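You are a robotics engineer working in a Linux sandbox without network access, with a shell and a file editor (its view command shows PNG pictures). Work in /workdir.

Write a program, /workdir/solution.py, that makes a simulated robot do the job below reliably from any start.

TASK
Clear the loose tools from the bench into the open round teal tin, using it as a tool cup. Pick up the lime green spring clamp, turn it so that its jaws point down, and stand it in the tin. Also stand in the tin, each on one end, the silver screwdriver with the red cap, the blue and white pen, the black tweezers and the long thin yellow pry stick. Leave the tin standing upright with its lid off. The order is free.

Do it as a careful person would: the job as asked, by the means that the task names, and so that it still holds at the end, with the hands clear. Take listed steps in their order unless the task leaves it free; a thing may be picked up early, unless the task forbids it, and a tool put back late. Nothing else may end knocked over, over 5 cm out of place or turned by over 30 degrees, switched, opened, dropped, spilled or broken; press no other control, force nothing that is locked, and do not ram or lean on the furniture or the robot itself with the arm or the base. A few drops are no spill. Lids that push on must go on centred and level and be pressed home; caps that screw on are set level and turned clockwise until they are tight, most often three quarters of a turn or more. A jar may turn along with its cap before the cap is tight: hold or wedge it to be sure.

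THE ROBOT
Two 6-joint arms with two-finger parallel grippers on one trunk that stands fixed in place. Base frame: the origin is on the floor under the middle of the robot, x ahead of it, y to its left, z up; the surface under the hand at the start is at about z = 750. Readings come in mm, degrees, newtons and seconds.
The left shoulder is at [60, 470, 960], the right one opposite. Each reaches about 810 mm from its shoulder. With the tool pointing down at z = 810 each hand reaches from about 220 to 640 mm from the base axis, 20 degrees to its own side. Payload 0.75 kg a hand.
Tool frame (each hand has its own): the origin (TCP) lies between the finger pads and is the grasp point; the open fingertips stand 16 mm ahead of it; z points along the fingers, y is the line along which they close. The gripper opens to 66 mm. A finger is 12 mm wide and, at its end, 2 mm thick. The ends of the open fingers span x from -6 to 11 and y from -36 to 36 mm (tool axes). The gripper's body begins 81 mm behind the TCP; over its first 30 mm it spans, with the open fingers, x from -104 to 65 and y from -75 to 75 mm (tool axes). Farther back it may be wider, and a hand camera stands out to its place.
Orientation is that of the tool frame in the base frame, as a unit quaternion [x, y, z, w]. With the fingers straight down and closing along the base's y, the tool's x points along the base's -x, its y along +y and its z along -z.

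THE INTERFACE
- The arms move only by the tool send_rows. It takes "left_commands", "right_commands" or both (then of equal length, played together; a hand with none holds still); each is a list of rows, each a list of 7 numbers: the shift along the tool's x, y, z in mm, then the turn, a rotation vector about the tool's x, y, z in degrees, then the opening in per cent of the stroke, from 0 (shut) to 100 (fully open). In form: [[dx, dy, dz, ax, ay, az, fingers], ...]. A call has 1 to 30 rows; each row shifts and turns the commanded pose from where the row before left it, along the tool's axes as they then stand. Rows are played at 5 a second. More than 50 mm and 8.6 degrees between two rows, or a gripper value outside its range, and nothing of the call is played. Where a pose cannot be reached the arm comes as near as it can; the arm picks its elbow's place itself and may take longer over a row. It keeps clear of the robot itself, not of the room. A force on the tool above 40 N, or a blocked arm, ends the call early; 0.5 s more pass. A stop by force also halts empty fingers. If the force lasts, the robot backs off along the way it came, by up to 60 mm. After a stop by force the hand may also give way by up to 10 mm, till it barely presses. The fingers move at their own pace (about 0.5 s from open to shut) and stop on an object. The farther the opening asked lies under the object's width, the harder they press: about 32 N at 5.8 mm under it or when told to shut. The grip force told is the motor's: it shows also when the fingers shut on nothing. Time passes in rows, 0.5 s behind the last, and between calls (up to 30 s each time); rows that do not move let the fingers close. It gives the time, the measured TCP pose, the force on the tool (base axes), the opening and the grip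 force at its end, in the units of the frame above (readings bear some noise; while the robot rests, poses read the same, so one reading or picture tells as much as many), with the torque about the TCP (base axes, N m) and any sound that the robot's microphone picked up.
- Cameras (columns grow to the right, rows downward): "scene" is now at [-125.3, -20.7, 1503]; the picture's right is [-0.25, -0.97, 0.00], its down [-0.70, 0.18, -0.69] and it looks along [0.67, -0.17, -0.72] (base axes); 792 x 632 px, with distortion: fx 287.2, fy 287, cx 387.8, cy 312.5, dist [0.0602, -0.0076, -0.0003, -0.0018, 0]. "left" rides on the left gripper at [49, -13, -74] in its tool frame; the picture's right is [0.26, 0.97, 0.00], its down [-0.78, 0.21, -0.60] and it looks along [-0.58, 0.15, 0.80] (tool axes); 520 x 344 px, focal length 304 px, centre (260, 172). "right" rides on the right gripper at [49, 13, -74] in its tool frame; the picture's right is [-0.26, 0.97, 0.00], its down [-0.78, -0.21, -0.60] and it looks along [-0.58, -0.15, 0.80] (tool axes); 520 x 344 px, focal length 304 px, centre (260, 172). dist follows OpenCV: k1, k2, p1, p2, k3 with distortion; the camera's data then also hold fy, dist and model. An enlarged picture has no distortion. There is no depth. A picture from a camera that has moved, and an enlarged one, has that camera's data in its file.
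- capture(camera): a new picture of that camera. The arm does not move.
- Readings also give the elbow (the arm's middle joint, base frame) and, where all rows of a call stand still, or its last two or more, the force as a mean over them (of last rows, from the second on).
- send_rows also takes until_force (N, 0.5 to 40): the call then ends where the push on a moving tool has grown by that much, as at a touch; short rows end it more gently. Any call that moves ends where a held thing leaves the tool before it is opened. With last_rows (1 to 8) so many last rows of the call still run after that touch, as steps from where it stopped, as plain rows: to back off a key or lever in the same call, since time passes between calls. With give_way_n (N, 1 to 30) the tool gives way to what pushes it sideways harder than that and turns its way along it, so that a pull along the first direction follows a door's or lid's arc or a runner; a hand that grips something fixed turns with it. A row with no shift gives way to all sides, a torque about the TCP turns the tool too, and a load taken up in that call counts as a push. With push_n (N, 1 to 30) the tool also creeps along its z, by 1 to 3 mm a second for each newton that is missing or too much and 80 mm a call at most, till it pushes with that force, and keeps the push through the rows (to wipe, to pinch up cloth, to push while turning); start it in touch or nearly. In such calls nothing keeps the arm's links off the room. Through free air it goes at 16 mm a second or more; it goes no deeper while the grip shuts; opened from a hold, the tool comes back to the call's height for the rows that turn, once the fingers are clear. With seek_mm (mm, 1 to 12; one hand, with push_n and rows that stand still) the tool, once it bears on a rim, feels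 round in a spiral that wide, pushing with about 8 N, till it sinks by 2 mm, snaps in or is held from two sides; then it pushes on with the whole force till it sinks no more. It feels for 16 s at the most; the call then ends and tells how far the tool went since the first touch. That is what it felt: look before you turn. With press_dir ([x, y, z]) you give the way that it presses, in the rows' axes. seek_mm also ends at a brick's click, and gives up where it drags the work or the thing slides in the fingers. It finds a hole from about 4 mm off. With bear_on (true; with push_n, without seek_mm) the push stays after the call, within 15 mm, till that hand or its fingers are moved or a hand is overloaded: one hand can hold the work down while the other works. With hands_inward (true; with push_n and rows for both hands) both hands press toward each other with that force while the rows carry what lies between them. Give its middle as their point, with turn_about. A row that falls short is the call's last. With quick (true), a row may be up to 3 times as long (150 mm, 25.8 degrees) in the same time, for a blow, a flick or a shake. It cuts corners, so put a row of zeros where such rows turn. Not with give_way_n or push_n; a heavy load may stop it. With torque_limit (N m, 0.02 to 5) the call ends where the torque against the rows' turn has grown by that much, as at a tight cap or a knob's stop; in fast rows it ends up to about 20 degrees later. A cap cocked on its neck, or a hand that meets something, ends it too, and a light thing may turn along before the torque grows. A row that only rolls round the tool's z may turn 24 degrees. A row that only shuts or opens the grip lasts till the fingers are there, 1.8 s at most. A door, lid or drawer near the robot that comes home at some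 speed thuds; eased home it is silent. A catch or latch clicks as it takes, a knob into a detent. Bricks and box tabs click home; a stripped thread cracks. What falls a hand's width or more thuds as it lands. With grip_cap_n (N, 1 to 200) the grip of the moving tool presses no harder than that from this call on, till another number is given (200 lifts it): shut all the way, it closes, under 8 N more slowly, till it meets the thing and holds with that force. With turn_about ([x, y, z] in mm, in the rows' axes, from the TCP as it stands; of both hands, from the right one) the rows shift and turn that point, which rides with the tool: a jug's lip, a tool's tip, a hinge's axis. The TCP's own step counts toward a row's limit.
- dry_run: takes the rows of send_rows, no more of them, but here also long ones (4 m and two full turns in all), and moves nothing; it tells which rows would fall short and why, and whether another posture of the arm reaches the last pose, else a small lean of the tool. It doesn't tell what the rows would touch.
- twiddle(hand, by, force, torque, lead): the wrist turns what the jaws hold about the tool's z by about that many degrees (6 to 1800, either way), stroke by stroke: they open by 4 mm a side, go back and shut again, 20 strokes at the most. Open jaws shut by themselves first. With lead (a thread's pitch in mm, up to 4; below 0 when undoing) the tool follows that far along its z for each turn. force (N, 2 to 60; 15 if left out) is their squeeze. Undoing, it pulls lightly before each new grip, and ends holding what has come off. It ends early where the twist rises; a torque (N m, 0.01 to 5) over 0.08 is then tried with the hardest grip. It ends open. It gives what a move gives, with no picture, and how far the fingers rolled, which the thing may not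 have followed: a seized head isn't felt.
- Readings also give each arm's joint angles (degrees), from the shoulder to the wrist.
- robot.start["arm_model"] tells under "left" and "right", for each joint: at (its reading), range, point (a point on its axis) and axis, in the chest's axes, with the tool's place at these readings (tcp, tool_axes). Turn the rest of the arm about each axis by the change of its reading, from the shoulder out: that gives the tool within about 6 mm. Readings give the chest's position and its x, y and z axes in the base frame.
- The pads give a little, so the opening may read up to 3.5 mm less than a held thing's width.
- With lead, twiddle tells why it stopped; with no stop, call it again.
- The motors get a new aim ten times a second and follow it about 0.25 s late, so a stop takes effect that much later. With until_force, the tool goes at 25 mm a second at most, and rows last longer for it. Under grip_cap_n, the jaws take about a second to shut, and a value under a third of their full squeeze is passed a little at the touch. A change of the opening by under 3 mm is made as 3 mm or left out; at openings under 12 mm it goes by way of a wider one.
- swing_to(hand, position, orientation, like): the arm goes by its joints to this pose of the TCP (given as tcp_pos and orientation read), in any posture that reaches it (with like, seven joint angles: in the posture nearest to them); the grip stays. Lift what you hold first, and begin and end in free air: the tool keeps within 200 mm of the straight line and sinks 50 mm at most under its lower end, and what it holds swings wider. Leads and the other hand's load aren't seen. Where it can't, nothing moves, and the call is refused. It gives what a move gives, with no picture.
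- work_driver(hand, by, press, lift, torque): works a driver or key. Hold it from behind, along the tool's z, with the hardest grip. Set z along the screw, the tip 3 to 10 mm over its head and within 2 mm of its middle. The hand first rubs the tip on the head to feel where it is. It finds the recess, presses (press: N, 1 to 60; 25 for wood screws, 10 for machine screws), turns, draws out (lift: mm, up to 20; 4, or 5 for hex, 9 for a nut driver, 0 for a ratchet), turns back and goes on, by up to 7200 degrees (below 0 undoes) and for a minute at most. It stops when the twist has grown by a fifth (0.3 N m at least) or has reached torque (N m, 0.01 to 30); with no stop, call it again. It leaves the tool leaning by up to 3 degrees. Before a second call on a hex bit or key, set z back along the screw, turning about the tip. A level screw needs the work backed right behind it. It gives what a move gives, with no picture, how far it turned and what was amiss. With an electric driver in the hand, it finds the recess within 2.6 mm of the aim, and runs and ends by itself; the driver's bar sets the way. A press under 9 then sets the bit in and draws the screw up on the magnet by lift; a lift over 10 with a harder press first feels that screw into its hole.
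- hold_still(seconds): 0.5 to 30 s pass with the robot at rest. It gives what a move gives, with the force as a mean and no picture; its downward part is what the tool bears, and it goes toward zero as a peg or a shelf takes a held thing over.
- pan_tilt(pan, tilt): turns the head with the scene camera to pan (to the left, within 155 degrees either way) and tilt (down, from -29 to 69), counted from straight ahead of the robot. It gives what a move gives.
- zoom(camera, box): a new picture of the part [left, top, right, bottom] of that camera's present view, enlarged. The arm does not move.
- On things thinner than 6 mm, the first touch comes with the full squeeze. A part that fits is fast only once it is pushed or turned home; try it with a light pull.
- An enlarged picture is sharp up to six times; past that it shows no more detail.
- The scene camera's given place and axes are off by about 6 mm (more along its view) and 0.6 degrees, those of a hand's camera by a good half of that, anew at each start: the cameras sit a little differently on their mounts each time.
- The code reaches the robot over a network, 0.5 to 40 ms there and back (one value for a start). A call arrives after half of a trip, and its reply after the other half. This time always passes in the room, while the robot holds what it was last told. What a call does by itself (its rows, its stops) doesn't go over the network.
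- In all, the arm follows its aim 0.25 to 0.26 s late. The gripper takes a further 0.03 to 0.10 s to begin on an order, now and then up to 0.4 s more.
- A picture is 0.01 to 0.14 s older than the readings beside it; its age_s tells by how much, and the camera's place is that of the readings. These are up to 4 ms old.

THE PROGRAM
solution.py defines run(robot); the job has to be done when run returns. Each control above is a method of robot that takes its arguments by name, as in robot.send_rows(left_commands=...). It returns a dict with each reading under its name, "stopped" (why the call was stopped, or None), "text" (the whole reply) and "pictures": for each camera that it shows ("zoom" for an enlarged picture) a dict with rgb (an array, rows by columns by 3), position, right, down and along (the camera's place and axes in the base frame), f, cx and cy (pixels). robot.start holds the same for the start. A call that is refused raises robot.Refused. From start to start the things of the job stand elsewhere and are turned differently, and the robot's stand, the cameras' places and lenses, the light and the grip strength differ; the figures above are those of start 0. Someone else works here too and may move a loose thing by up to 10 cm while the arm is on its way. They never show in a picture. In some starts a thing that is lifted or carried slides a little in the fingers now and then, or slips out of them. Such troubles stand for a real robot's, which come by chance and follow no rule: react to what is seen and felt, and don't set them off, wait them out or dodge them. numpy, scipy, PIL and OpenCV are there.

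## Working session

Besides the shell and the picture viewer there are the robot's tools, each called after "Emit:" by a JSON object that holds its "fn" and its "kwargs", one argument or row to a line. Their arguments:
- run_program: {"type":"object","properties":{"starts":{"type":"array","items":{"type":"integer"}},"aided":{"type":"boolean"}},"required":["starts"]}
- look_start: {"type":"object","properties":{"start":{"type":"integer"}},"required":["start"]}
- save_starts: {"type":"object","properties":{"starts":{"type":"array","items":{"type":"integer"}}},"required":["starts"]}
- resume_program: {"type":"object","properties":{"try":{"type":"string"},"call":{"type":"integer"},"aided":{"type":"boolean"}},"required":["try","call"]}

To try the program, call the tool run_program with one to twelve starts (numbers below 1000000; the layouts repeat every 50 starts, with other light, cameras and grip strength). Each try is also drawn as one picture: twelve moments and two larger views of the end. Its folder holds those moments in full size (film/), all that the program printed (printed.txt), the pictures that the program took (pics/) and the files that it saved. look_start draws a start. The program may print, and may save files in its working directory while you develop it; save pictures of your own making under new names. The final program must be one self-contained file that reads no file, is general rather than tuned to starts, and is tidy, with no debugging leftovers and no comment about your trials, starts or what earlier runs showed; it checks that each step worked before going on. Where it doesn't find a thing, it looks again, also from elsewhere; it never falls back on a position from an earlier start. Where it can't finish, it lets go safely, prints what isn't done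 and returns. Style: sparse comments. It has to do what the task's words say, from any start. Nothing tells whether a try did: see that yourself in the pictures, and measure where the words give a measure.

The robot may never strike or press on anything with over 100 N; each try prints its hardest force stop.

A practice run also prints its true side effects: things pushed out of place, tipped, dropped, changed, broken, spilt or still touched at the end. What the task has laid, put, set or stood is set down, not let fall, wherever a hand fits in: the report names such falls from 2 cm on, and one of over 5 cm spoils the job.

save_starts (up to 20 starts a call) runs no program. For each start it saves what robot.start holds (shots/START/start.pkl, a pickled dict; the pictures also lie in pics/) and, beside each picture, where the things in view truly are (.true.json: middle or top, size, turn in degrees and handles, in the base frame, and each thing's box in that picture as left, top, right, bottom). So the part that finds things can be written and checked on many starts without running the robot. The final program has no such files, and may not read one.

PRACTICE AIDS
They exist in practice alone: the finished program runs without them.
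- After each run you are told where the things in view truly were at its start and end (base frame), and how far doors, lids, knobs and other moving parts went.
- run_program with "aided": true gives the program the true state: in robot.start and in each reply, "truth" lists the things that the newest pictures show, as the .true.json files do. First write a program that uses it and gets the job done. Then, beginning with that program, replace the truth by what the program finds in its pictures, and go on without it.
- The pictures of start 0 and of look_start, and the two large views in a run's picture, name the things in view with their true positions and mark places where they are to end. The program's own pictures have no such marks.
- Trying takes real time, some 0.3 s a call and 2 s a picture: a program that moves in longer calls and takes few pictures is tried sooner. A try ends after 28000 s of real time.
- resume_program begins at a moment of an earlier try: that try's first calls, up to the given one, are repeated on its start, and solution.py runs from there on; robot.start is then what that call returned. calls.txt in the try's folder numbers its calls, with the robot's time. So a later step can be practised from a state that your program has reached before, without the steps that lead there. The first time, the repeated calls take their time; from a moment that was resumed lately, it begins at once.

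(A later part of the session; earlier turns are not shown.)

View /workdir/v/a.png

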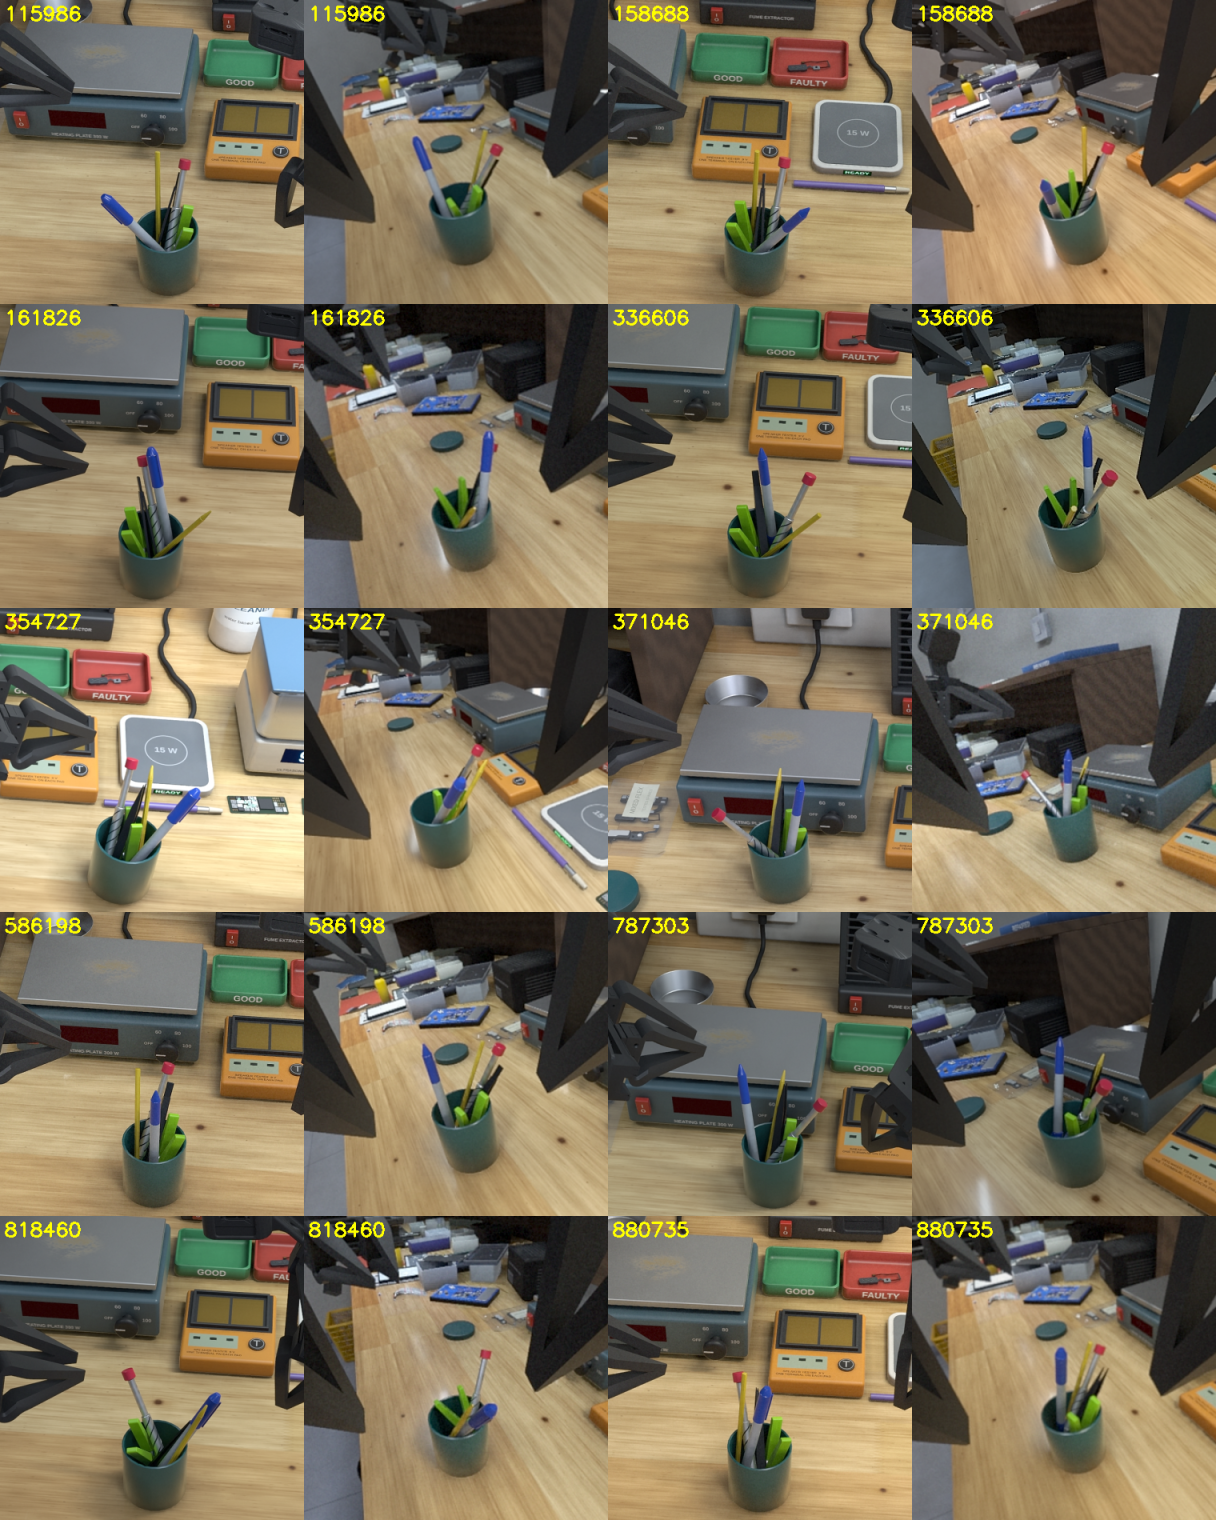

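Emit:
{"fn": "run_program", "kwargs": {
  "starts": [399073,118361,290665,132629,106490,492314,183259,677922,212771,273332],
  "aided": false
}}

```text
start 399073: the program ran to its end; ended at 501 s after 421 calls; force stops 0; side effects: none; picture: runs/053_start399073/film.png
truly, at the start (base frame, mm): lime spring clamp middle [489.0, -62.0, 755.0], turned 35.0 degrees; teal tin top [570.0, -36.0, 754.0], turned -92.0 degrees; red capped screwdriver middle [455.0, 83.0, 755.0], turned 156.0 degrees; blue pen middle [437.0, -283.0, 755.0], turned 149.0 degrees; black tweezers middle [579.0, 150.0, 754.0], turned -61.0 degrees; yellow pry stick middle [464.0, 263.0, 752.0], turned 84.0 degrees; red capped screwdriver swivel middle [396.0, 109.0, 755.0], turned to -0.0 degrees (shut 0.0, open 360.0); clamp arm middle [499.0, -75.0, 755.0], turned to -0.0 degrees (shut 0.0, open 28.0); teal tin lid middle [550.0, 280.0, 755.0], turned -90.0 degrees; black tweezers leg middle [575.0, 148.0, 754.0], turned to -0.0 degrees (shut 0.0, open 4.0); teal tin middle [570.0, -36.0, 781.0], turned -92.0 degrees; heating plate switch middle [663.0, 210.0, 782.0], turned to -9.0 degrees (shut -9.0, open 9.0); heat dial middle [653.0, 64.0, 779.0], turned to 0.0 degrees (shut 0.0, open 180.0); shielded earpiece speaker middle [647.0, 280.0, 754.0], turned -88.0 degrees; glue brush middle [620.0, -162.0, 754.0], turned -90.0 degrees; test button middle [645.0, -75.0, 773.0], slid to -0.0 (shut 0.0, open 2.0)
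truly, at the end (base frame, mm): lime spring clamp middle [566.0, -18.0, 793.0], turned 20.0 degrees; teal tin top [570.0, -35.0, 754.0], turned -91.0 degrees; red capped screwdriver middle [581.0, -43.0, 802.0], turned -11.0 degrees; blue pen middle [585.0, -52.0, 815.0], turned -4.0 degrees; yellow pry stick middle [576.0, -37.0, 808.0], turned -13.0 degrees; small glue cap middle [425.0, 579.0, 751.0], turned -90.0 degrees; squeezed glue tube middle [498.0, 544.0, 757.0], turned -90.0 degrees; pink pick middle [592.0, 570.0, 761.0], turned -28.0 degrees; right white box middle [592.0, 581.0, 778.0], turned -93.0 degrees; large foam tray middle [521.0, 698.0, 761.0], turned -95.0 degrees; white tablet frame middle [511.0, 703.0, 753.0], turned -96.0 degrees; removed phone display middle [624.0, 619.0, 807.0], turned -128.0 degrees; purple pick case middle [612.0, 558.0, 758.0], turned -93.0 degrees; teal tin lid middle [550.0, 280.0, 755.0], turned -90.0 degrees; blue test board middle [623.0, 444.0, 757.0], turned -45.0 degrees; curing button middle [670.0, -540.0, 813.0], slid to -0.0 (shut 0.0, open 2.0)
truly, parts that move: red capped screwdriver swivel turns from 0 (shut) to 360 (open) degrees: -0 at the start, -0.8 to 0.3 on the way, 0.3 at the end; clamp arm turns from 0 (shut) to 28 (open) degrees: -0 at the start, -0 to 28 on the way, -0 at the end; black tweezers leg turns from 0 (shut) to 4 (open) degrees: -0 at the start, -0 to 3.9 on the way, -0 at the end; heating plate switch turns from -9 (shut) to 9 (open) degrees: -9 at the start, -9 to -9 on the way, -9 at the end; heat dial turns from 0 (shut) to 180 (open) degrees: 0 at the start, 0 to 0 on the way, 0 at the end; test button slides from 0 (shut) to 2 (open) mm: -0 at the start, -0 to -0 on the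 way, -0 at the end; curing button slides from 0 (shut) to 2 (open) mm: -0 at the start, -0 to -0 on the way, -0 at the end; cleaner lid turns from 0 (shut) to 105 (open) degrees: -0 at the start, -0 to -0 on the way, -0 at the end

start 118361: the program ran to its end; ended at 552 s after 463 calls; force stops 0; side effects: none; picture: runs/053_start118361/film.png
truly, at the start (base frame, mm): lime spring clamp middle [468.0, -80.0, 755.0], turned -109.0 degrees; teal tin top [532.0, 126.0, 754.0], turned -163.0 degrees; red capped screwdriver middle [392.0, 159.0, 755.0], turned -51.0 degrees; blue pen middle [396.0, -62.0, 755.0], turned -117.0 degrees; black tweezers middle [525.0, 305.0, 754.0], turned -163.0 degrees; yellow pry stick middle [446.0, 404.0, 752.0], turned 106.0 degrees; clamp arm middle [453.0, -75.0, 755.0], turned to -0.0 degrees (shut 0.0, open 28.0); red capped screwdriver swivel middle [433.0, 109.0, 755.0], turned to -0.0 degrees (shut 0.0, open 360.0); black tweezers leg middle [524.0, 309.0, 754.0], turned to -0.0 degrees (shut 0.0, open 4.0); teal tin lid middle [550.0, 380.0, 755.0], turned -90.0 degrees; teal tin middle [532.0, 126.0, 781.0], turned -163.0 degrees; glue brush middle [620.0, -62.0, 754.0], turned -90.0 degrees; test button middle [645.0, 25.0, 773.0], slid to -0.0 (shut 0.0, open 2.0); heating plate switch middle [663.0, 310.0, 782.0], turned to -9.0 degrees (shut -9.0, open 9.0); logic board middle [635.0, -160.0, 751.0], turned -86.0 degrees; shielded earpiece speaker middle [647.0, 380.0, 754.0], turned -88.0 degrees
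truly, at the end (base frame, mm): lime spring clamp middle [544.0, 114.0, 792.0], turned -60.0 degrees; teal tin top [535.0, 125.0, 754.0], turned -168.0 degrees; red capped screwdriver middle [548.0, 131.0, 802.0], turned -5.0 degrees; blue pen middle [553.0, 138.0, 814.0], turned 168.0 degrees; black tweezers middle [546.0, 123.0, 798.0], turned -2.0 degrees; yellow pry stick middle [542.0, 139.0, 808.0], turned 7.0 degrees; squeezed glue tube middle [498.0, 644.0, 757.0], turned -90.0 degrees; teal tin lid middle [550.0, 380.0, 755.0], turned -90.0 degrees; blue test board middle [623.0, 544.0, 757.0], turned -45.0 degrees; pink pick middle [592.0, 670.0, 761.0], turned -28.0 degrees; curing button middle [670.0, -440.0, 813.0], slid to -0.0 (shut 0.0, open 2.0); right white box middle [592.0, 681.0, 778.0], turned -93.0 degrees; shielded earpiece speaker middle [647.0, 380.0, 754.0], turned -88.0 degrees; removed phone display middle [624.0, 719.0, 807.0], turned -128.0 degrees
truly, parts that move: clamp arm turns from 0 (shut) to 28 (open) degrees: -0 at the start, -0 to 28 on the way, -0 at the end; red capped screwdriver swivel turns from 0 (shut) to 360 (open) degrees: -0 at the start, -0.6 to 45.1 on the way, 43.9 at the end; black tweezers leg turns from 0 (shut) to 4 (open) degrees: -0 at the start, -0 to 3.9 on the way, -0 at the end; test button slides from 0 (shut) to 2 (open) mm: -0 at the start, -0 to -0 on the way, -0 at the end; heating plate switch turns from -9 (shut) to 9 (open) degrees: -9 at the start, -9 to -9 on the way, -9 at the end; curing button slides from 0 (shut) to 2 (open) mm: -0 at the start, -0 to -0 on the way, -0 at the end; heat dial turns from 0 (shut) to 180 (open) degrees: 0 at the start, 0 to 0 on the way, 0 at the end

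start 290665: the program ran to its end; ended at 448 s after 379 calls; force stops 0; side effects: none; picture: runs/053_start290665/film.png
truly, at the start (base frame, mm): lime spring clamp middle [599.0, -165.0, 755.0], turned -85.0 degrees; teal tin top [529.0, 52.0, 754.0], turned 136.0 degrees; red capped screwdriver middle [428.0, 35.0, 755.0], turned 118.0 degrees; blue pen middle [431.0, -106.0, 755.0], turned -81.0 degrees; black tweezers middle [600.0, 170.0, 754.0], turned -50.0 degrees; yellow pry stick middle [439.0, 365.0, 752.0], turned 91.0 degrees; clamp arm middle [583.0, -167.0, 755.0], turned to -0.0 degrees (shut 0.0, open 28.0); teal tin middle [529.0, 52.0, 781.0], turned 136.0 degrees; red capped screwdriver swivel middle [397.0, 92.0, 755.0], turned to -1.1 degrees (shut 0.0, open 360.0); teal tin lid middle [600.0, 330.0, 755.0], turned -90.0 degrees; black tweezers leg middle [596.0, 168.0, 754.0], turned to -0.0 degrees (shut 0.0, open 4.0); glue brush middle [670.0, -112.0, 754.0], turned -90.0 degrees; test button middle [695.0, -25.0, 773.0], slid to -0.0 (shut 0.0, open 2.0); logic board middle [685.0, -210.0, 751.0], turned -86.0 degrees; heating plate switch middle [713.0, 260.0, 782.0], turned to -9.0 degrees (shut -9.0, open 9.0); shielded earpiece speaker middle [697.0, 330.0, 754.0], turned -88.0 degrees
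truly, at the end (base frame, mm): lime spring clamp middle [526.0, 65.0, 791.0], turned 116.0 degrees; teal tin top [529.0, 51.0, 754.0], turned 137.0 degrees; red capped screwdriver middle [540.0, 42.0, 803.0], turned -9.0 degrees; blue pen middle [541.0, 33.0, 813.0], turned 172.0 degrees; black tweezers middle [539.0, 48.0, 798.0], turned 168.0 degrees; yellow pry stick middle [539.0, 54.0, 808.0], turned 0.0 degrees; small glue cap middle [475.0, 629.0, 751.0], turned -90.0 degrees; squeezed glue tube middle [548.0, 594.0, 757.0], turned -90.0 degrees; teal tin lid middle [600.0, 330.0, 755.0], turned -90.0 degrees; pink pick middle [642.0, 620.0, 761.0], turned -28.0 degrees; right white box middle [642.0, 631.0, 778.0], turned -93.0 degrees; large foam tray middle [571.0, 748.0, 761.0], turned -95.0 degrees; white tablet frame middle [561.0, 753.0, 753.0], turned -96.0 degrees; blue test board middle [673.0, 494.0, 757.0], turned -45.0 degrees
truly, parts that move: clamp arm turns from 0 (shut) to 28 (open) degrees: -0 at the start, -0 to 28 on the way, -0 at the end; red capped screwdriver swivel turns from 0 (shut) to 360 (open) degrees: -1.1 at the start, -8.6 to 8.8 on the way, 8.8 at the end; black tweezers leg turns from 0 (shut) to 4 (open) degrees: -0 at the start, -0 to 3.9 on the way, -0 at the end; test button slides from 0 (shut) to 2 (open) mm: -0 at the start, -0 to -0 on the way, -0 at the end; heating plate switch turns from -9 (shut) to 9 (open) degrees: -9 at the start, -9 to -9 on the way, -9 at the end; cleaner start button slides from 0 (shut) to 2 (open) mm: -0 at the start, -0 to -0 on the way, -0 at the end; cleaner lid turns from 0 (shut) to 105 (open) degrees: -0 at the start, -0 to -0 on the way, -0 at the end; heat dial turns from 0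 (shut) to 180 (open) degrees: 0 at the start, 0 to 0 on the way, 0 at the end

start 132629: the program ran to its end; ended at 510 s after 416 calls; force stops 0; side effects: none; picture: runs/053_start132629/film.png
truly, at the start (base frame, mm): lime spring clamp middle [440.0, 121.0, 755.0], turned 22.0 degrees; teal tin top [436.0, 51.0, 754.0], turned 90.0 degrees; red capped screwdriver middle [520.0, 176.0, 755.0], turned -169.0 degrees; blue pen middle [492.0, -100.0, 755.0], turned 160.0 degrees; black tweezers middle [483.0, 325.0, 754.0], turned -76.0 degrees; yellow pry stick middle [398.0, 376.0, 752.0], turned 120.0 degrees; black tweezers leg middle [479.0, 324.0, 754.0], turned to -0.0 degrees (shut 0.0, open 4.0); teal tin lid middle [550.0, 380.0, 755.0], turned -90.0 degrees; teal tin middle [436.0, 51.0, 781.0], turned 90.0 degrees; red capped screwdriver swivel middle [457.0, 163.0, 755.0], turned to -0.0 degrees (shut 0.0, open 360.0); clamp arm middle [446.0, 106.0, 755.0], turned to -0.0 degrees (shut 0.0, open 28.0); shielded earpiece speaker middle [647.0, 380.0, 754.0], turned -88.0 degrees; heating plate switch middle [663.0, 310.0, 782.0], turned to -9.0 degrees (shut -9.0, open 9.0); clear mixed flex bag middle [673.0, 382.0, 754.0]; slim earpiece speaker middle [675.0, 381.0, 753.0], turned -91.0 degrees; squeezed glue tube middle [498.0, 644.0, 757.0], turned -90.0 degrees
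truly, at the end (base frame, mm): lime spring clamp middle [445.0, 37.0, 792.0], turned -77.0 degrees; teal tin top [437.0, 50.0, 754.0], turned 89.0 degrees; red capped screwdriver middle [449.0, 53.0, 802.0], turned -7.0 degrees; blue pen middle [457.0, 61.0, 817.0], turned -12.0 degrees; black tweezers middle [447.0, 45.0, 802.0], turned 167.0 degrees; yellow pry stick middle [446.0, 61.0, 811.0], turned 174.0 degrees; squeezed glue tube middle [498.0, 644.0, 757.0], turned -90.0 degrees; teal tin lid middle [550.0, 380.0, 755.0], turned -90.0 degrees; blue test board middle [623.0, 544.0, 757.0], turned -44.0 degrees; pink pick middle [592.0, 670.0, 761.0], turned -28.0 degrees; curing button middle [670.0, -440.0, 813.0], slid to -0.0 (shut 0.0, open 2.0); right white box middle [592.0, 682.0, 778.0], turned -93.0 degrees; shielded earpiece speaker middle [647.0, 380.0, 754.0], turned -88.0 degrees; removed phone display middle [624.0, 719.0, 807.0], turned -128.0 degrees
truly, parts that move: black tweezers leg turns from 0 (shut) to 4 (open) degrees: -0 at the start, -0 to 3.9 on the way, -0 at the end; red capped screwdriver swivel turns from 0 (shut) to 360 (open) degrees: -0 at the start, -1.1 to 6.5 on the way, 6.5 at the end; clamp arm turns from 0 (shut) to 28 (open) degrees: -0 at the start, -0 to 28 on the way, -0 at the end; heating plate switch turns from -9 (shut) to 9 (open) degrees: -9 at the start, -9 to -9 on the way, -9 at the end; curing button slides from 0 (shut) to 2 (open) mm: -0 at the start, -0 to -0 on the way, -0 at the end; heat dial turns from 0 (shut) to 180 (open) degrees: 0 at the start, 0 to 0 on the way, 0 at the end; test button slides from 0 (shut) to 2 (open) mm: -0 at the start, -0 to -0 on the way, -0 at the end
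clamp: it is not in the fingers

start 106490: the program ran to its end; ended at 657 s after 539 calls; force stops 0; side effects: none; picture: runs/053_start106490/film.png
truly, at the start (base frame, mm): lime spring clamp middle [453.0, -124.0, 755.0], turned 13.0 degrees; teal tin top [593.0, -106.0, 754.0], turned 46.0 degrees; red capped screwdriver middle [457.0, -9.0, 755.0], turned 50.0 degrees; blue pen middle [579.0, -246.0, 755.0], turned 92.0 degrees; black tweezers middle [632.0, 150.0, 754.0], turned -14.0 degrees; yellow pry stick middle [464.0, 241.0, 752.0], turned 105.0 degrees; clamp arm middle [457.0, -139.0, 755.0], turned to -0.0 degrees (shut 0.0, open 28.0); teal tin middle [593.0, -106.0, 781.0], turned 46.0 degrees; red capped screwdriver swivel middle [499.0, 41.0, 755.0], turned to -0.0 degrees (shut 0.0, open 360.0); glue brush middle [670.0, -162.0, 754.0], turned -90.0 degrees; test button middle [695.0, -75.0, 773.0], slid to -0.0 (shut 0.0, open 2.0); black tweezers leg middle [630.0, 146.0, 754.0], turned to -0.0 degrees (shut 0.0, open 4.0); teal tin lid middle [600.0, 280.0, 755.0], turned -90.0 degrees; logic board middle [685.0, -260.0, 751.0], turned -86.0 degrees; speaker tester middle [725.0, -45.0, 763.0], turned -90.0 degrees; logic board middle [685.0, -335.0, 751.0], turned -95.0 degrees
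truly, at the end (base frame, mm): lime spring clamp middle [588.0, -94.0, 791.0], turned 92.0 degrees; teal tin top [593.0, -106.0, 754.0], turned 46.0 degrees; red capped screwdriver middle [605.0, -104.0, 801.0], turned 14.0 degrees; blue pen middle [573.0, -112.0, 812.0], turned 61.0 degrees; black tweezers middle [605.0, -111.0, 802.0], turned 13.0 degrees; yellow pry stick middle [609.0, -119.0, 806.0], turned 9.0 degrees; small glue cap middle [475.0, 579.0, 751.0], turned -90.0 degrees; squeezed glue tube middle [548.0, 544.0, 757.0], turned -90.0 degrees; white film scrap middle [571.0, 690.0, 763.0], turned -60.0 degrees; large foam tray middle [571.0, 698.0, 761.0], turned -95.0 degrees; white tablet frame middle [561.0, 703.0, 753.0], turned -96.0 degrees; pink pick middle [642.0, 570.0, 761.0], turned -28.0 degrees; right white box middle [642.0, 581.0, 778.0], turned -93.0 degrees; white film scrap middle [596.0, 688.0, 763.0], turned -62.0 degrees; teal tin lid middle [600.0, 280.0, 755.0], turned -90.0 degrees; purple pick case middle [662.0, 558.0, 758.0], turned -93.0 degrees
truly, parts that move: clamp arm turns from 0 (shut) to 28 (open) degrees: -0 at the start, -0 to 28 on the way, -0 at the end; red capped screwdriver swivel turns from 0 (shut) to 360 (open) degrees: -0 at the start, -12.9 to 3.9 on the way, -12.9 at the end; test button slides from 0 (shut) to 2 (open) mm: -0 at the start, -0 to -0 on the way, -0 at the end; black tweezers leg turns from 0 (shut) to 4 (open) degrees: -0 at the start, -0 to 3.9 on the way, -0 at the end; heat dial turns from 0 (shut) to 180 (open) degrees: 0 at the start, 0 to 0 on the way, 0 at the end; cleaner lid turns from 0 (shut) to 105 (open) degrees: -0 at the start, -0 to -0 on the way, -0 at the end; cleaner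 start button slides from 0 (shut) to 2 (open) mm: -0 at the start, -0 to -0 on the way, -0 at the end; heating plate switch turns from -9 (shut) to 9 (open) degrees: -9 at the start, -9 to -9 on the way, -9 at the end

start 492314: the program ran to its end; ended at 599 s after 513 calls; force stops 0; side effects: none; picture: runs/053_start492314/film.png
truly, at the start (base frame, mm): lime spring clamp middle [605.0, -40.0, 755.0], turned -69.0 degrees; teal tin top [546.0, 93.0, 754.0], turned 113.0 degrees; red capped screwdriver middle [476.0, 158.0, 755.0], turned 90.0 degrees; blue pen middle [497.0, -196.0, 755.0], turned -21.0 degrees; black tweezers middle [519.0, 265.0, 754.0], turned 11.0 degrees; yellow pry stick middle [489.0, 358.0, 752.0], turned -11.0 degrees; black tweezers leg middle [519.0, 261.0, 754.0], turned to -0.0 degrees (shut 0.0, open 4.0); red capped screwdriver swivel middle [476.0, 223.0, 755.0], turned to -0.0 degrees (shut 0.0, open 360.0); teal tin lid middle [600.0, 330.0, 755.0], turned -90.0 degrees; teal tin middle [546.0, 93.0, 781.0], turned 113.0 degrees; shielded earpiece speaker middle [697.0, 330.0, 754.0], turned -88.0 degrees; heating plate switch middle [713.0, 260.0, 782.0], turned to -9.0 degrees (shut -9.0, open 9.0); clear mixed flex bag middle [723.0, 332.0, 754.0]; slim earpiece speaker middle [725.0, 331.0, 753.0], turned -91.0 degrees; blue test board middle [673.0, 494.0, 757.0], turned -45.0 degrees; squeezed glue tube middle [548.0, 594.0, 757.0], turned -90.0 degrees
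truly, at the end (base frame, mm): lime spring clamp middle [558.0, 84.0, 793.0], turned -88.0 degrees; teal tin top [544.0, 93.0, 754.0], turned 114.0 degrees; red capped screwdriver middle [547.0, 105.0, 802.0], turned 61.0 degrees; blue pen middle [528.0, 77.0, 814.0], turned 95.0 degrees; black tweezers middle [560.0, 96.0, 802.0], turned -33.0 degrees; yellow pry stick middle [536.0, 111.0, 806.0], turned 84.0 degrees; small glue cap middle [475.0, 629.0, 751.0], turned -90.0 degrees; squeezed glue tube middle [548.0, 594.0, 757.0], turned -90.0 degrees; teal tin lid middle [600.0, 330.0, 755.0], turned -90.0 degrees; pink pick middle [642.0, 620.0, 761.0], turned -28.0 degrees; right white box middle [642.0, 631.0, 778.0], turned -93.0 degrees; blue test board middle [673.0, 494.0, 757.0], turned -45.0 degrees
truly, parts that move: black tweezers leg turns from 0 (shut) to 4 (open) degrees: -0 at the start, -0 to 3.9 on the way, -0 at the end; red capped screwdriver swivel turns from 0 (shut) to 360 (open) degrees: -0 at the start, -0 to 3 on the way, 0.4 at the end; heating plate switch turns from -9 (shut) to 9 (open) degrees: -9 at the start, -9 to -9 on the way, -9 at the end; curing button slides from 0 (shut) to 2 (open) mm: -0 at the start, -0 to -0 on the way, -0 at the end; clamp arm turns from 0 (shut) to 28 (open) degrees: -0 at the start, -0 to 28 on the way, -0 at the end; test button slides from 0 (shut) to 2 (open) mm: -0 at the start, -0 to -0 on the way, -0 at the end; heat dial turns from 0 (shut) to 180 (open) degrees: 0 at the start, 0 to 0 on the way, 0 at the end; cleaner start button slides from 0 (shut) to 2 (open) mm: -0 at the start, -0 to -0 on the way, -0 at the end

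start 183259: the program ran to its end; ended at 839 s after 620 calls; force stops 1, the hardest at 40 N; side effects: none; picture: runs/053_start183259/film.png
truly, at the start (base frame, mm): lime spring clamp middle [549.0, -87.0, 755.0], turned -151.0 degrees; teal tin top [608.0, 66.0, 754.0], turned 86.0 degrees; red capped screwdriver middle [478.0, 95.0, 755.0], turned 28.0 degrees; blue pen middle [571.0, -178.0, 755.0], turned -168.0 degrees; black tweezers middle [642.0, 279.0, 754.0], turned -179.0 degrees; yellow pry stick middle [525.0, 341.0, 752.0], turned 84.0 degrees; teal tin lid middle [600.0, 330.0, 755.0], turned -90.0 degrees; teal tin middle [608.0, 66.0, 781.0], turned 86.0 degrees; black tweezers leg middle [642.0, 283.0, 754.0], turned to -0.0 degrees (shut 0.0, open 4.0); heating plate switch middle [713.0, 260.0, 782.0], turned to -9.0 degrees (shut -9.0, open 9.0); heat dial middle [703.0, 114.0, 779.0], turned to 0.0 degrees (shut 0.0, open 180.0); clamp arm middle [541.0, -73.0, 755.0], turned to -0.0 degrees (shut 0.0, open 28.0)
truly, at the end (base frame, mm): lime spring clamp middle [622.0, 56.0, 791.0], turned 13.0 degrees; teal tin top [608.0, 66.0, 754.0], turned 87.0 degrees; red capped screwdriver middle [612.0, 82.0, 803.0], turned 115.0 degrees; blue pen middle [594.0, 53.0, 808.0], turned 69.0 degrees; black tweezers middle [619.0, 62.0, 799.0], turned -169.0 degrees; yellow pry stick middle [589.0, 58.0, 807.0], turned 67.0 degrees; small glue cap middle [475.0, 629.0, 751.0], turned -90.0 degrees; squeezed glue tube middle [548.0, 594.0, 757.0], turned -90.0 degrees; teal tin lid middle [600.0, 330.0, 755.0], turned -90.0 degrees; pink pick middle [642.0, 620.0, 761.0], turned -28.0 degrees; right white box middle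 [642.0, 632.0, 778.0], turned -93.0 degrees; large foam tray middle [571.0, 749.0, 761.0], turned -95.0 degrees; blue test board middle [673.0, 494.0, 757.0], turned -44.0 degrees; white tablet frame middle [561.0, 753.0, 753.0], turned -96.0 degrees
truly, parts that move: black tweezers leg turns from 0 (shut) to 4 (open) degrees: -0 at the start, -0 to 3.9 on the way, -0 at the end; heating plate switch turns from -9 (shut) to 9 (open) degrees: -9 at the start, -9 to -9 on the way, -9 at the end; heat dial turns from 0 (shut) to 180 (open) degrees: 0 at the start, 0 to 0 on the way, 0 at the end; clamp arm turns from 0 (shut) to 28 (open) degrees: -0 at the start, -0 to 28 on the way, -0 at the end; cleaner start button slides from 0 (shut) to 2 (open) mm: -0 at the start, -0 to -0 on the way, -0 at the end; curing button slides from 0 (shut) to 2 (open) mm: -0 at the start, -0 to -0 on the way, -0 at the end; cleaner lid turns from 0 (shut) to 105 (open) degrees: -0 at the start, -0 to -0 on the way, -0 at the end; test button slides from 0 (shut) to 2 (open) mm: -0 at the start, -0 to -0 on the way, -0 at the end

start 677922: the program ran to its end; ended at 592 s after 524 calls; force stops 0; side effects: none; picture: runs/053_start677922/film.png
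truly, at the start (base frame, mm): lime spring clamp middle [506.0, -123.0, 755.0], turned 41.0 degrees; teal tin top [469.0, -39.0, 754.0], turned -89.0 degrees; red capped screwdriver middle [425.0, 114.0, 755.0], turned -55.0 degrees; blue pen middle [406.0, -237.0, 755.0], turned -71.0 degrees; black tweezers middle [577.0, 245.0, 754.0], turned 153.0 degrees; yellow pry stick middle [370.0, 318.0, 752.0], turned -102.0 degrees; red capped screwdriver swivel middle [463.0, 61.0, 755.0], turned to -0.0 degrees (shut 0.0, open 360.0); teal tin middle [469.0, -39.0, 781.0], turned -89.0 degrees; clamp arm middle [517.0, -134.0, 755.0], turned to -0.0 degrees (shut 0.0, open 28.0); black tweezers leg middle [579.0, 249.0, 754.0], turned to -0.0 degrees (shut 0.0, open 4.0); teal tin lid middle [550.0, 330.0, 755.0], turned -90.0 degrees; heat dial middle [653.0, 114.0, 779.0], turned to 0.0 degrees (shut 0.0, open 180.0); glue brush middle [620.0, -112.0, 754.0], turned -90.0 degrees; heating plate switch middle [663.0, 260.0, 782.0], turned to -9.0 degrees (shut -9.0, open 9.0); test button middle [645.0, -25.0, 773.0], slid to -0.0 (shut 0.0, open 2.0); logic board middle [635.0, -210.0, 751.0], turned -86.0 degrees
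truly, at the end (base frame, mm): teal tin top [465.0, -22.0, 754.0], turned -74.0 degrees; red capped screwdriver middle [449.0, -24.0, 803.0], turned 148.0 degrees; blue pen middle [473.0, -19.0, 818.0], turned -72.0 degrees; black tweezers middle [466.0, -17.0, 806.0], turned -71.0 degrees; yellow pry stick middle [485.0, -7.0, 814.0], turned 47.0 degrees; squeezed glue tube middle [498.0, 594.0, 757.0], turned -90.0 degrees; teal tin lid middle [550.0, 330.0, 755.0], turned -90.0 degrees; pink pick middle [592.0, 620.0, 761.0], turned -28.0 degrees; right white box middle [592.0, 631.0, 778.0], turned -93.0 degrees; blue test board middle [623.0, 494.0, 757.0], turned -45.0 degrees; white film scrap middle [522.0, 740.0, 763.0], turned -60.0 degrees; curing button middle [670.0, -490.0, 813.0], slid to -0.0 (shut 0.0, open 2.0); large foam tray middle [521.0, 748.0, 761.0], turned -95.0 degrees; removed phone display middle [624.0, 669.0, 807.0], turned -128.0 degrees; white tablet frame middle [511.0, 753.0, 753.0], turned -96.0 degrees; glue pot lid middle [638.0, -353.0, 766.0], turned -90.0 degrees
truly, parts that move: red capped screwdriver swivel turns from 0 (shut) to 360 (open) degrees: -0 at the start, -0 to 59 on the way, 44 at the end; clamp arm turns from 0 (shut) to 28 (open) degrees: -0 at the start, -0 to 28 on the way, -0 at the end; black tweezers leg turns from 0 (shut) to 4 (open) degrees: -0 at the start, -0 to 3.9 on the way, -0 at the end; heat dial turns from 0 (shut) to 180 (open) degrees: 0 at the start, 0 to 0 on the way, 0 at the end; heating plate switch turns from -9 (shut) to 9 (open) degrees: -9 at the start, -9 to -9 on the way, -9 at the end; test button slides from 0 (shut) to 2 (open) mm: -0 at the start, -0 to -0 on the way, -0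 at the end; curing button slides from 0 (shut) to 2 (open) mm: -0 at the start, -0 to -0 on the way, -0 at the end; cleaner start button slides from 0 (shut) to 2 (open) mm: -0 at the start, -0 to -0 on the way, -0 at the end

start 212771: the program ran to its end; ended at 590 s after 496 calls; force stops 0; side effects: none; picture: runs/053_start212771/film.png
truly, at the start (base frame, mm): lime spring clamp middle [535.0, -30.0, 755.0], turned -81.0 degrees; teal tin top [353.0, -68.0, 754.0], turned -68.0 degrees; red capped screwdriver middle [358.0, -6.0, 754.0], turned 177.0 degrees; blue pen middle [465.0, -261.0, 755.0], turned 116.0 degrees; black tweezers middle [421.0, 129.0, 754.0], turned -47.0 degrees; yellow pry stick middle [336.0, 271.0, 752.0], turned 91.0 degrees; teal tin middle [353.0, -68.0, 781.0], turned -68.0 degrees; red capped screwdriver swivel middle [294.0, -3.0, 754.0], turned to 0.0 degrees (shut 0.0, open 360.0); black tweezers leg middle [417.0, 126.0, 754.0], turned to -0.0 degrees (shut 0.0, open 4.0); clamp arm middle [519.0, -33.0, 755.0], turned to -0.0 degrees (shut 0.0, open 28.0); test button middle [595.0, -75.0, 773.0], slid to -0.0 (shut 0.0, open 2.0); glue brush middle [570.0, -162.0, 754.0], turned -90.0 degrees; teal tin lid middle [500.0, 280.0, 755.0], turned -90.0 degrees; speaker tester middle [625.0, -45.0, 763.0], turned -90.0 degrees; heat dial middle [603.0, 64.0, 779.0], turned to 0.0 degrees (shut 0.0, open 180.0); logic board middle [585.0, -260.0, 751.0], turned -86.0 degrees
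truly, at the end (base frame, mm): lime spring clamp middle [347.0, -77.0, 793.0], turned -2.0 degrees; red capped screwdriver middle [364.0, -63.0, 801.0], turned 11.0 degrees; blue pen middle [356.0, -64.0, 819.0], turned -45.0 degrees; yellow pry stick middle [368.0, -56.0, 813.0], turned 146.0 degrees; small glue cap middle [375.0, 579.0, 751.0], turned -90.0 degrees; squeezed glue tube middle [448.0, 544.0, 757.0], turned -90.0 degrees; right white box middle [542.0, 581.0, 778.0], turned -93.0 degrees; pink pick middle [542.0, 570.0, 761.0], turned -28.0 degrees; white film scrap middle [471.0, 690.0, 763.0], turned -60.0 degrees; removed phone display middle [574.0, 619.0, 807.0], turned -128.0 degrees; large foam tray middle [471.0, 698.0, 761.0], turned -95.0 degrees; purple pick case middle [562.0, 558.0, 758.0], turned -93.0 degrees; white tablet frame middle [461.0, 703.0, 753.0], turned -96.0 degrees; blue test board middle [573.0, 444.0, 757.0], turned -45.0 degrees; curing button middle [620.0, -540.0, 813.0], slid to -0.0 (shut 0.0, open 2.0); teal tin lid middle [500.0, 280.0, 755.0], turned -90.0 degrees
truly, parts that move: red capped screwdriver swivel turns from 0 (shut) to 360 (open) degrees: 0 at the start, 0 to 90.2 on the way, 87.1 at the end; black tweezers leg turns from 0 (shut) to 4 (open) degrees: -0 at the start, -0 to 3.9 on the way, -0 at the end; clamp arm turns from 0 (shut) to 28 (open) degrees: -0 at the start, -0 to 28 on the way, -0 at the end; test button slides from 0 (shut) to 2 (open) mm: -0 at the start, -0 to -0 on the way, -0 at the end; heat dial turns from 0 (shut) to 180 (open) degrees: 0 at the start, 0 to 0 on the way, 0 at the end; curing button slides from 0 (shut) to 2 (open) mm: -0 at the start, -0 to -0 on the way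, -0 at the end; cleaner start button slides from 0 (shut) to 2 (open) mm: -0 at the start, -0 to -0 on the way, -0 at the end; heating plate switch turns from -9 (shut) to 9 (open) degrees: -9 at the start, -9 to -9 on the way, -9 at the end
clamp: it is out of reach that way

start 273332: the program ran to its end; ended at 615 s after 525 calls; force stops 1, the hardest at 40 N; side effects: none; picture: runs/053_start273332/film.png
truly, at the start (base frame, mm): lime spring clamp middle [575.0, -192.0, 755.0], turned 109.0 degrees; teal tin top [590.0, 105.0, 754.0], turned 146.0 degrees; red capped screwdriver middle [450.0, -52.0, 755.0], turned 2.0 degrees; blue pen middle [402.0, -121.0, 755.0], turned 36.0 degrees; black tweezers middle [515.0, 113.0, 754.0], turned -88.0 degrees; yellow pry stick middle [414.0, 287.0, 752.0], turned -177.0 degrees; red capped screwdriver swivel middle [515.0, -50.0, 755.0], turned to -0.0 degrees (shut 0.0, open 360.0); black tweezers leg middle [511.0, 113.0, 754.0], turned to -0.0 degrees (shut 0.0, open 4.0); clamp arm middle [590.0, -186.0, 755.0], turned to -0.0 degrees (shut 0.0, open 28.0); teal tin lid middle [550.0, 280.0, 755.0], turned -90.0 degrees; glue brush middle [620.0, -162.0, 754.0], turned -90.0 degrees; teal tin middle [590.0, 105.0, 781.0], turned 146.0 degrees; test button middle [645.0, -75.0, 773.0], slid to -0.0 (shut 0.0, open 2.0); logic board middle [635.0, -260.0, 751.0], turned -86.0 degrees; heating plate switch middle [663.0, 210.0, 782.0], turned to -9.0 degrees (shut -9.0, open 9.0); speaker tester middle [675.0, -45.0, 763.0], turned -90.0 degrees
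truly, at the end (base frame, mm): lime spring clamp middle [600.0, 93.0, 792.0], turned -87.0 degrees; teal tin top [591.0, 104.0, 754.0], turned 146.0 degrees; red capped screwdriver middle [605.0, 109.0, 803.0], turned -21.0 degrees; blue pen middle [580.0, 122.0, 812.0], turned -101.0 degrees; black tweezers middle [600.0, 100.0, 798.0], turned 161.0 degrees; yellow pry stick middle [610.0, 115.0, 809.0], turned 160.0 degrees; small glue cap middle [425.0, 579.0, 751.0], turned -90.0 degrees; squeezed glue tube middle [498.0, 544.0, 757.0], turned -90.0 degrees; pink pick middle [592.0, 570.0, 761.0], turned -28.0 degrees; right white box middle [592.0, 582.0, 778.0], turned -93.0 degrees; large foam tray middle [521.0, 699.0, 761.0], turned -95.0 degrees; white tablet frame middle [511.0, 703.0, 753.0], turned -96.0 degrees; removed phone display middle [624.0, 619.0, 807.0], turned -128.0 degrees; purple pick case middle [612.0, 558.0, 758.0], turned -93.0 degrees; teal tin lid middle [550.0, 280.0, 755.0], turned -90.0 degrees; blue test board middle [623.0, 444.0, 757.0], turned -44.0 degrees
truly, parts that move: red capped screwdriver swivel turns from 0 (shut) to 360 (open) degrees: -0 at the start, -1.4 to 0.1 on the way, -0.1 at the end; black tweezers leg turns from 0 (shut) to 4 (open) degrees: -0 at the start, -0 to 3.9 on the way, -0 at the end; clamp arm turns from 0 (shut) to 28 (open) degrees: -0 at the start, -0 to 28 on the way, -0 at the end; test button slides from 0 (shut) to 2 (open) mm: -0 at the start, -0 to -0 on the way, -0 at the end; heating plate switch turns from -9 (shut) to 9 (open) degrees: -9 at the start, -9 to -9 on the way, -9 at the end; curing button slides from 0 (shut) to 2 (open) mm: -0 at the start, -0 to -0 on the way, -0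 at the end; heat dial turns from 0 (shut) to 180 (open) degrees: 0 at the start, 0 to 0 on the way, 0 at the end
```

```bash
cd /workdir && md5sum solution.py final_049.py && ls -d runs/053* && cat fin.py && python fin.py runs/053_* && ls -la v/ | head -30
```

```text
97f422500d24edd825067e32afa5e9f5  solution.py
97f422500d24edd825067e32afa5e9f5  final_049.py
runs/053_start106490
runs/053_start118361
runs/053_start132629
runs/053_start183259
runs/053_start212771
runs/053_start273332
runs/053_start290665
runs/053_start399073
runs/053_start492314
runs/053_start677922
"""End close-ups of final-build tries: the last tin zoom and the last hand picture -> v/a.png"""
import sys,glob,json,cv2,numpy as np
tiles=[]
for d in sys.argv[1:]:
    fs=sorted(glob.glob(d+'/pics/*.png'),key=lambda f:int(f.split('/')[-1].split('_')[0]))
    i=max(k for k,f in enumerate(fs) if f.endswith(('left.png','right.png')))
    j=max(k for k in range(i) if fs[k].endswith('zoom.png'))
    for f in (fs[j],fs[i]):
        a=cv2.imread(f); h,w=a.shape[:2]
        if 'zoom' in f: a=a[:, (w-h)//2:(w+h)//2]
        else: a=a[:, (w-h)//2:(w+h)//2][::-1,::-1]
        a=cv2.resize((255*(a/255.)**0.75).astype(np.uint8),(380,380),interpolation=cv2.INTER_AREA)
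        cv2.putText(a,d.split('start')[1],(5,25),0,0.8,(0,255,255),2); tiles.append(a)
cols=4
while len(tiles)%cols: tiles.append(np.zeros_like(tiles[0]))
cv2.imwrite('v/a.png',np.vstack([np.hstack(tiles[i:i+cols]) for i in range(0,len(tiles),cols)]))
total 9728
drwxr-xr-x  2 agent agent    4096 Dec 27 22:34 .
drwxr-xr-x 16 agent agent    4096 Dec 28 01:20 ..
-rw-r--r--  1 agent agent 4203275 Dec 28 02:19 a.png
-rw-r--r--  1 agent agent 2583832 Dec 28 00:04 b.png
-rw-r--r--  1 agent agent 3005872 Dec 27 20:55 c.png
-rw-r--r--  1 agent agent   98689 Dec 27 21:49 chroma.pkl
-rw-r--r--  1 agent agent     372 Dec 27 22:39 o1.txt
-rw-r--r--  1 agent agent     617 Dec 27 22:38 o2.txt
-rw-r--r--  1 agent agent   15631 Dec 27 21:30 pa.pkl
-rw-r--r--  1 agent agent   26207 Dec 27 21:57 tints.pkl
```

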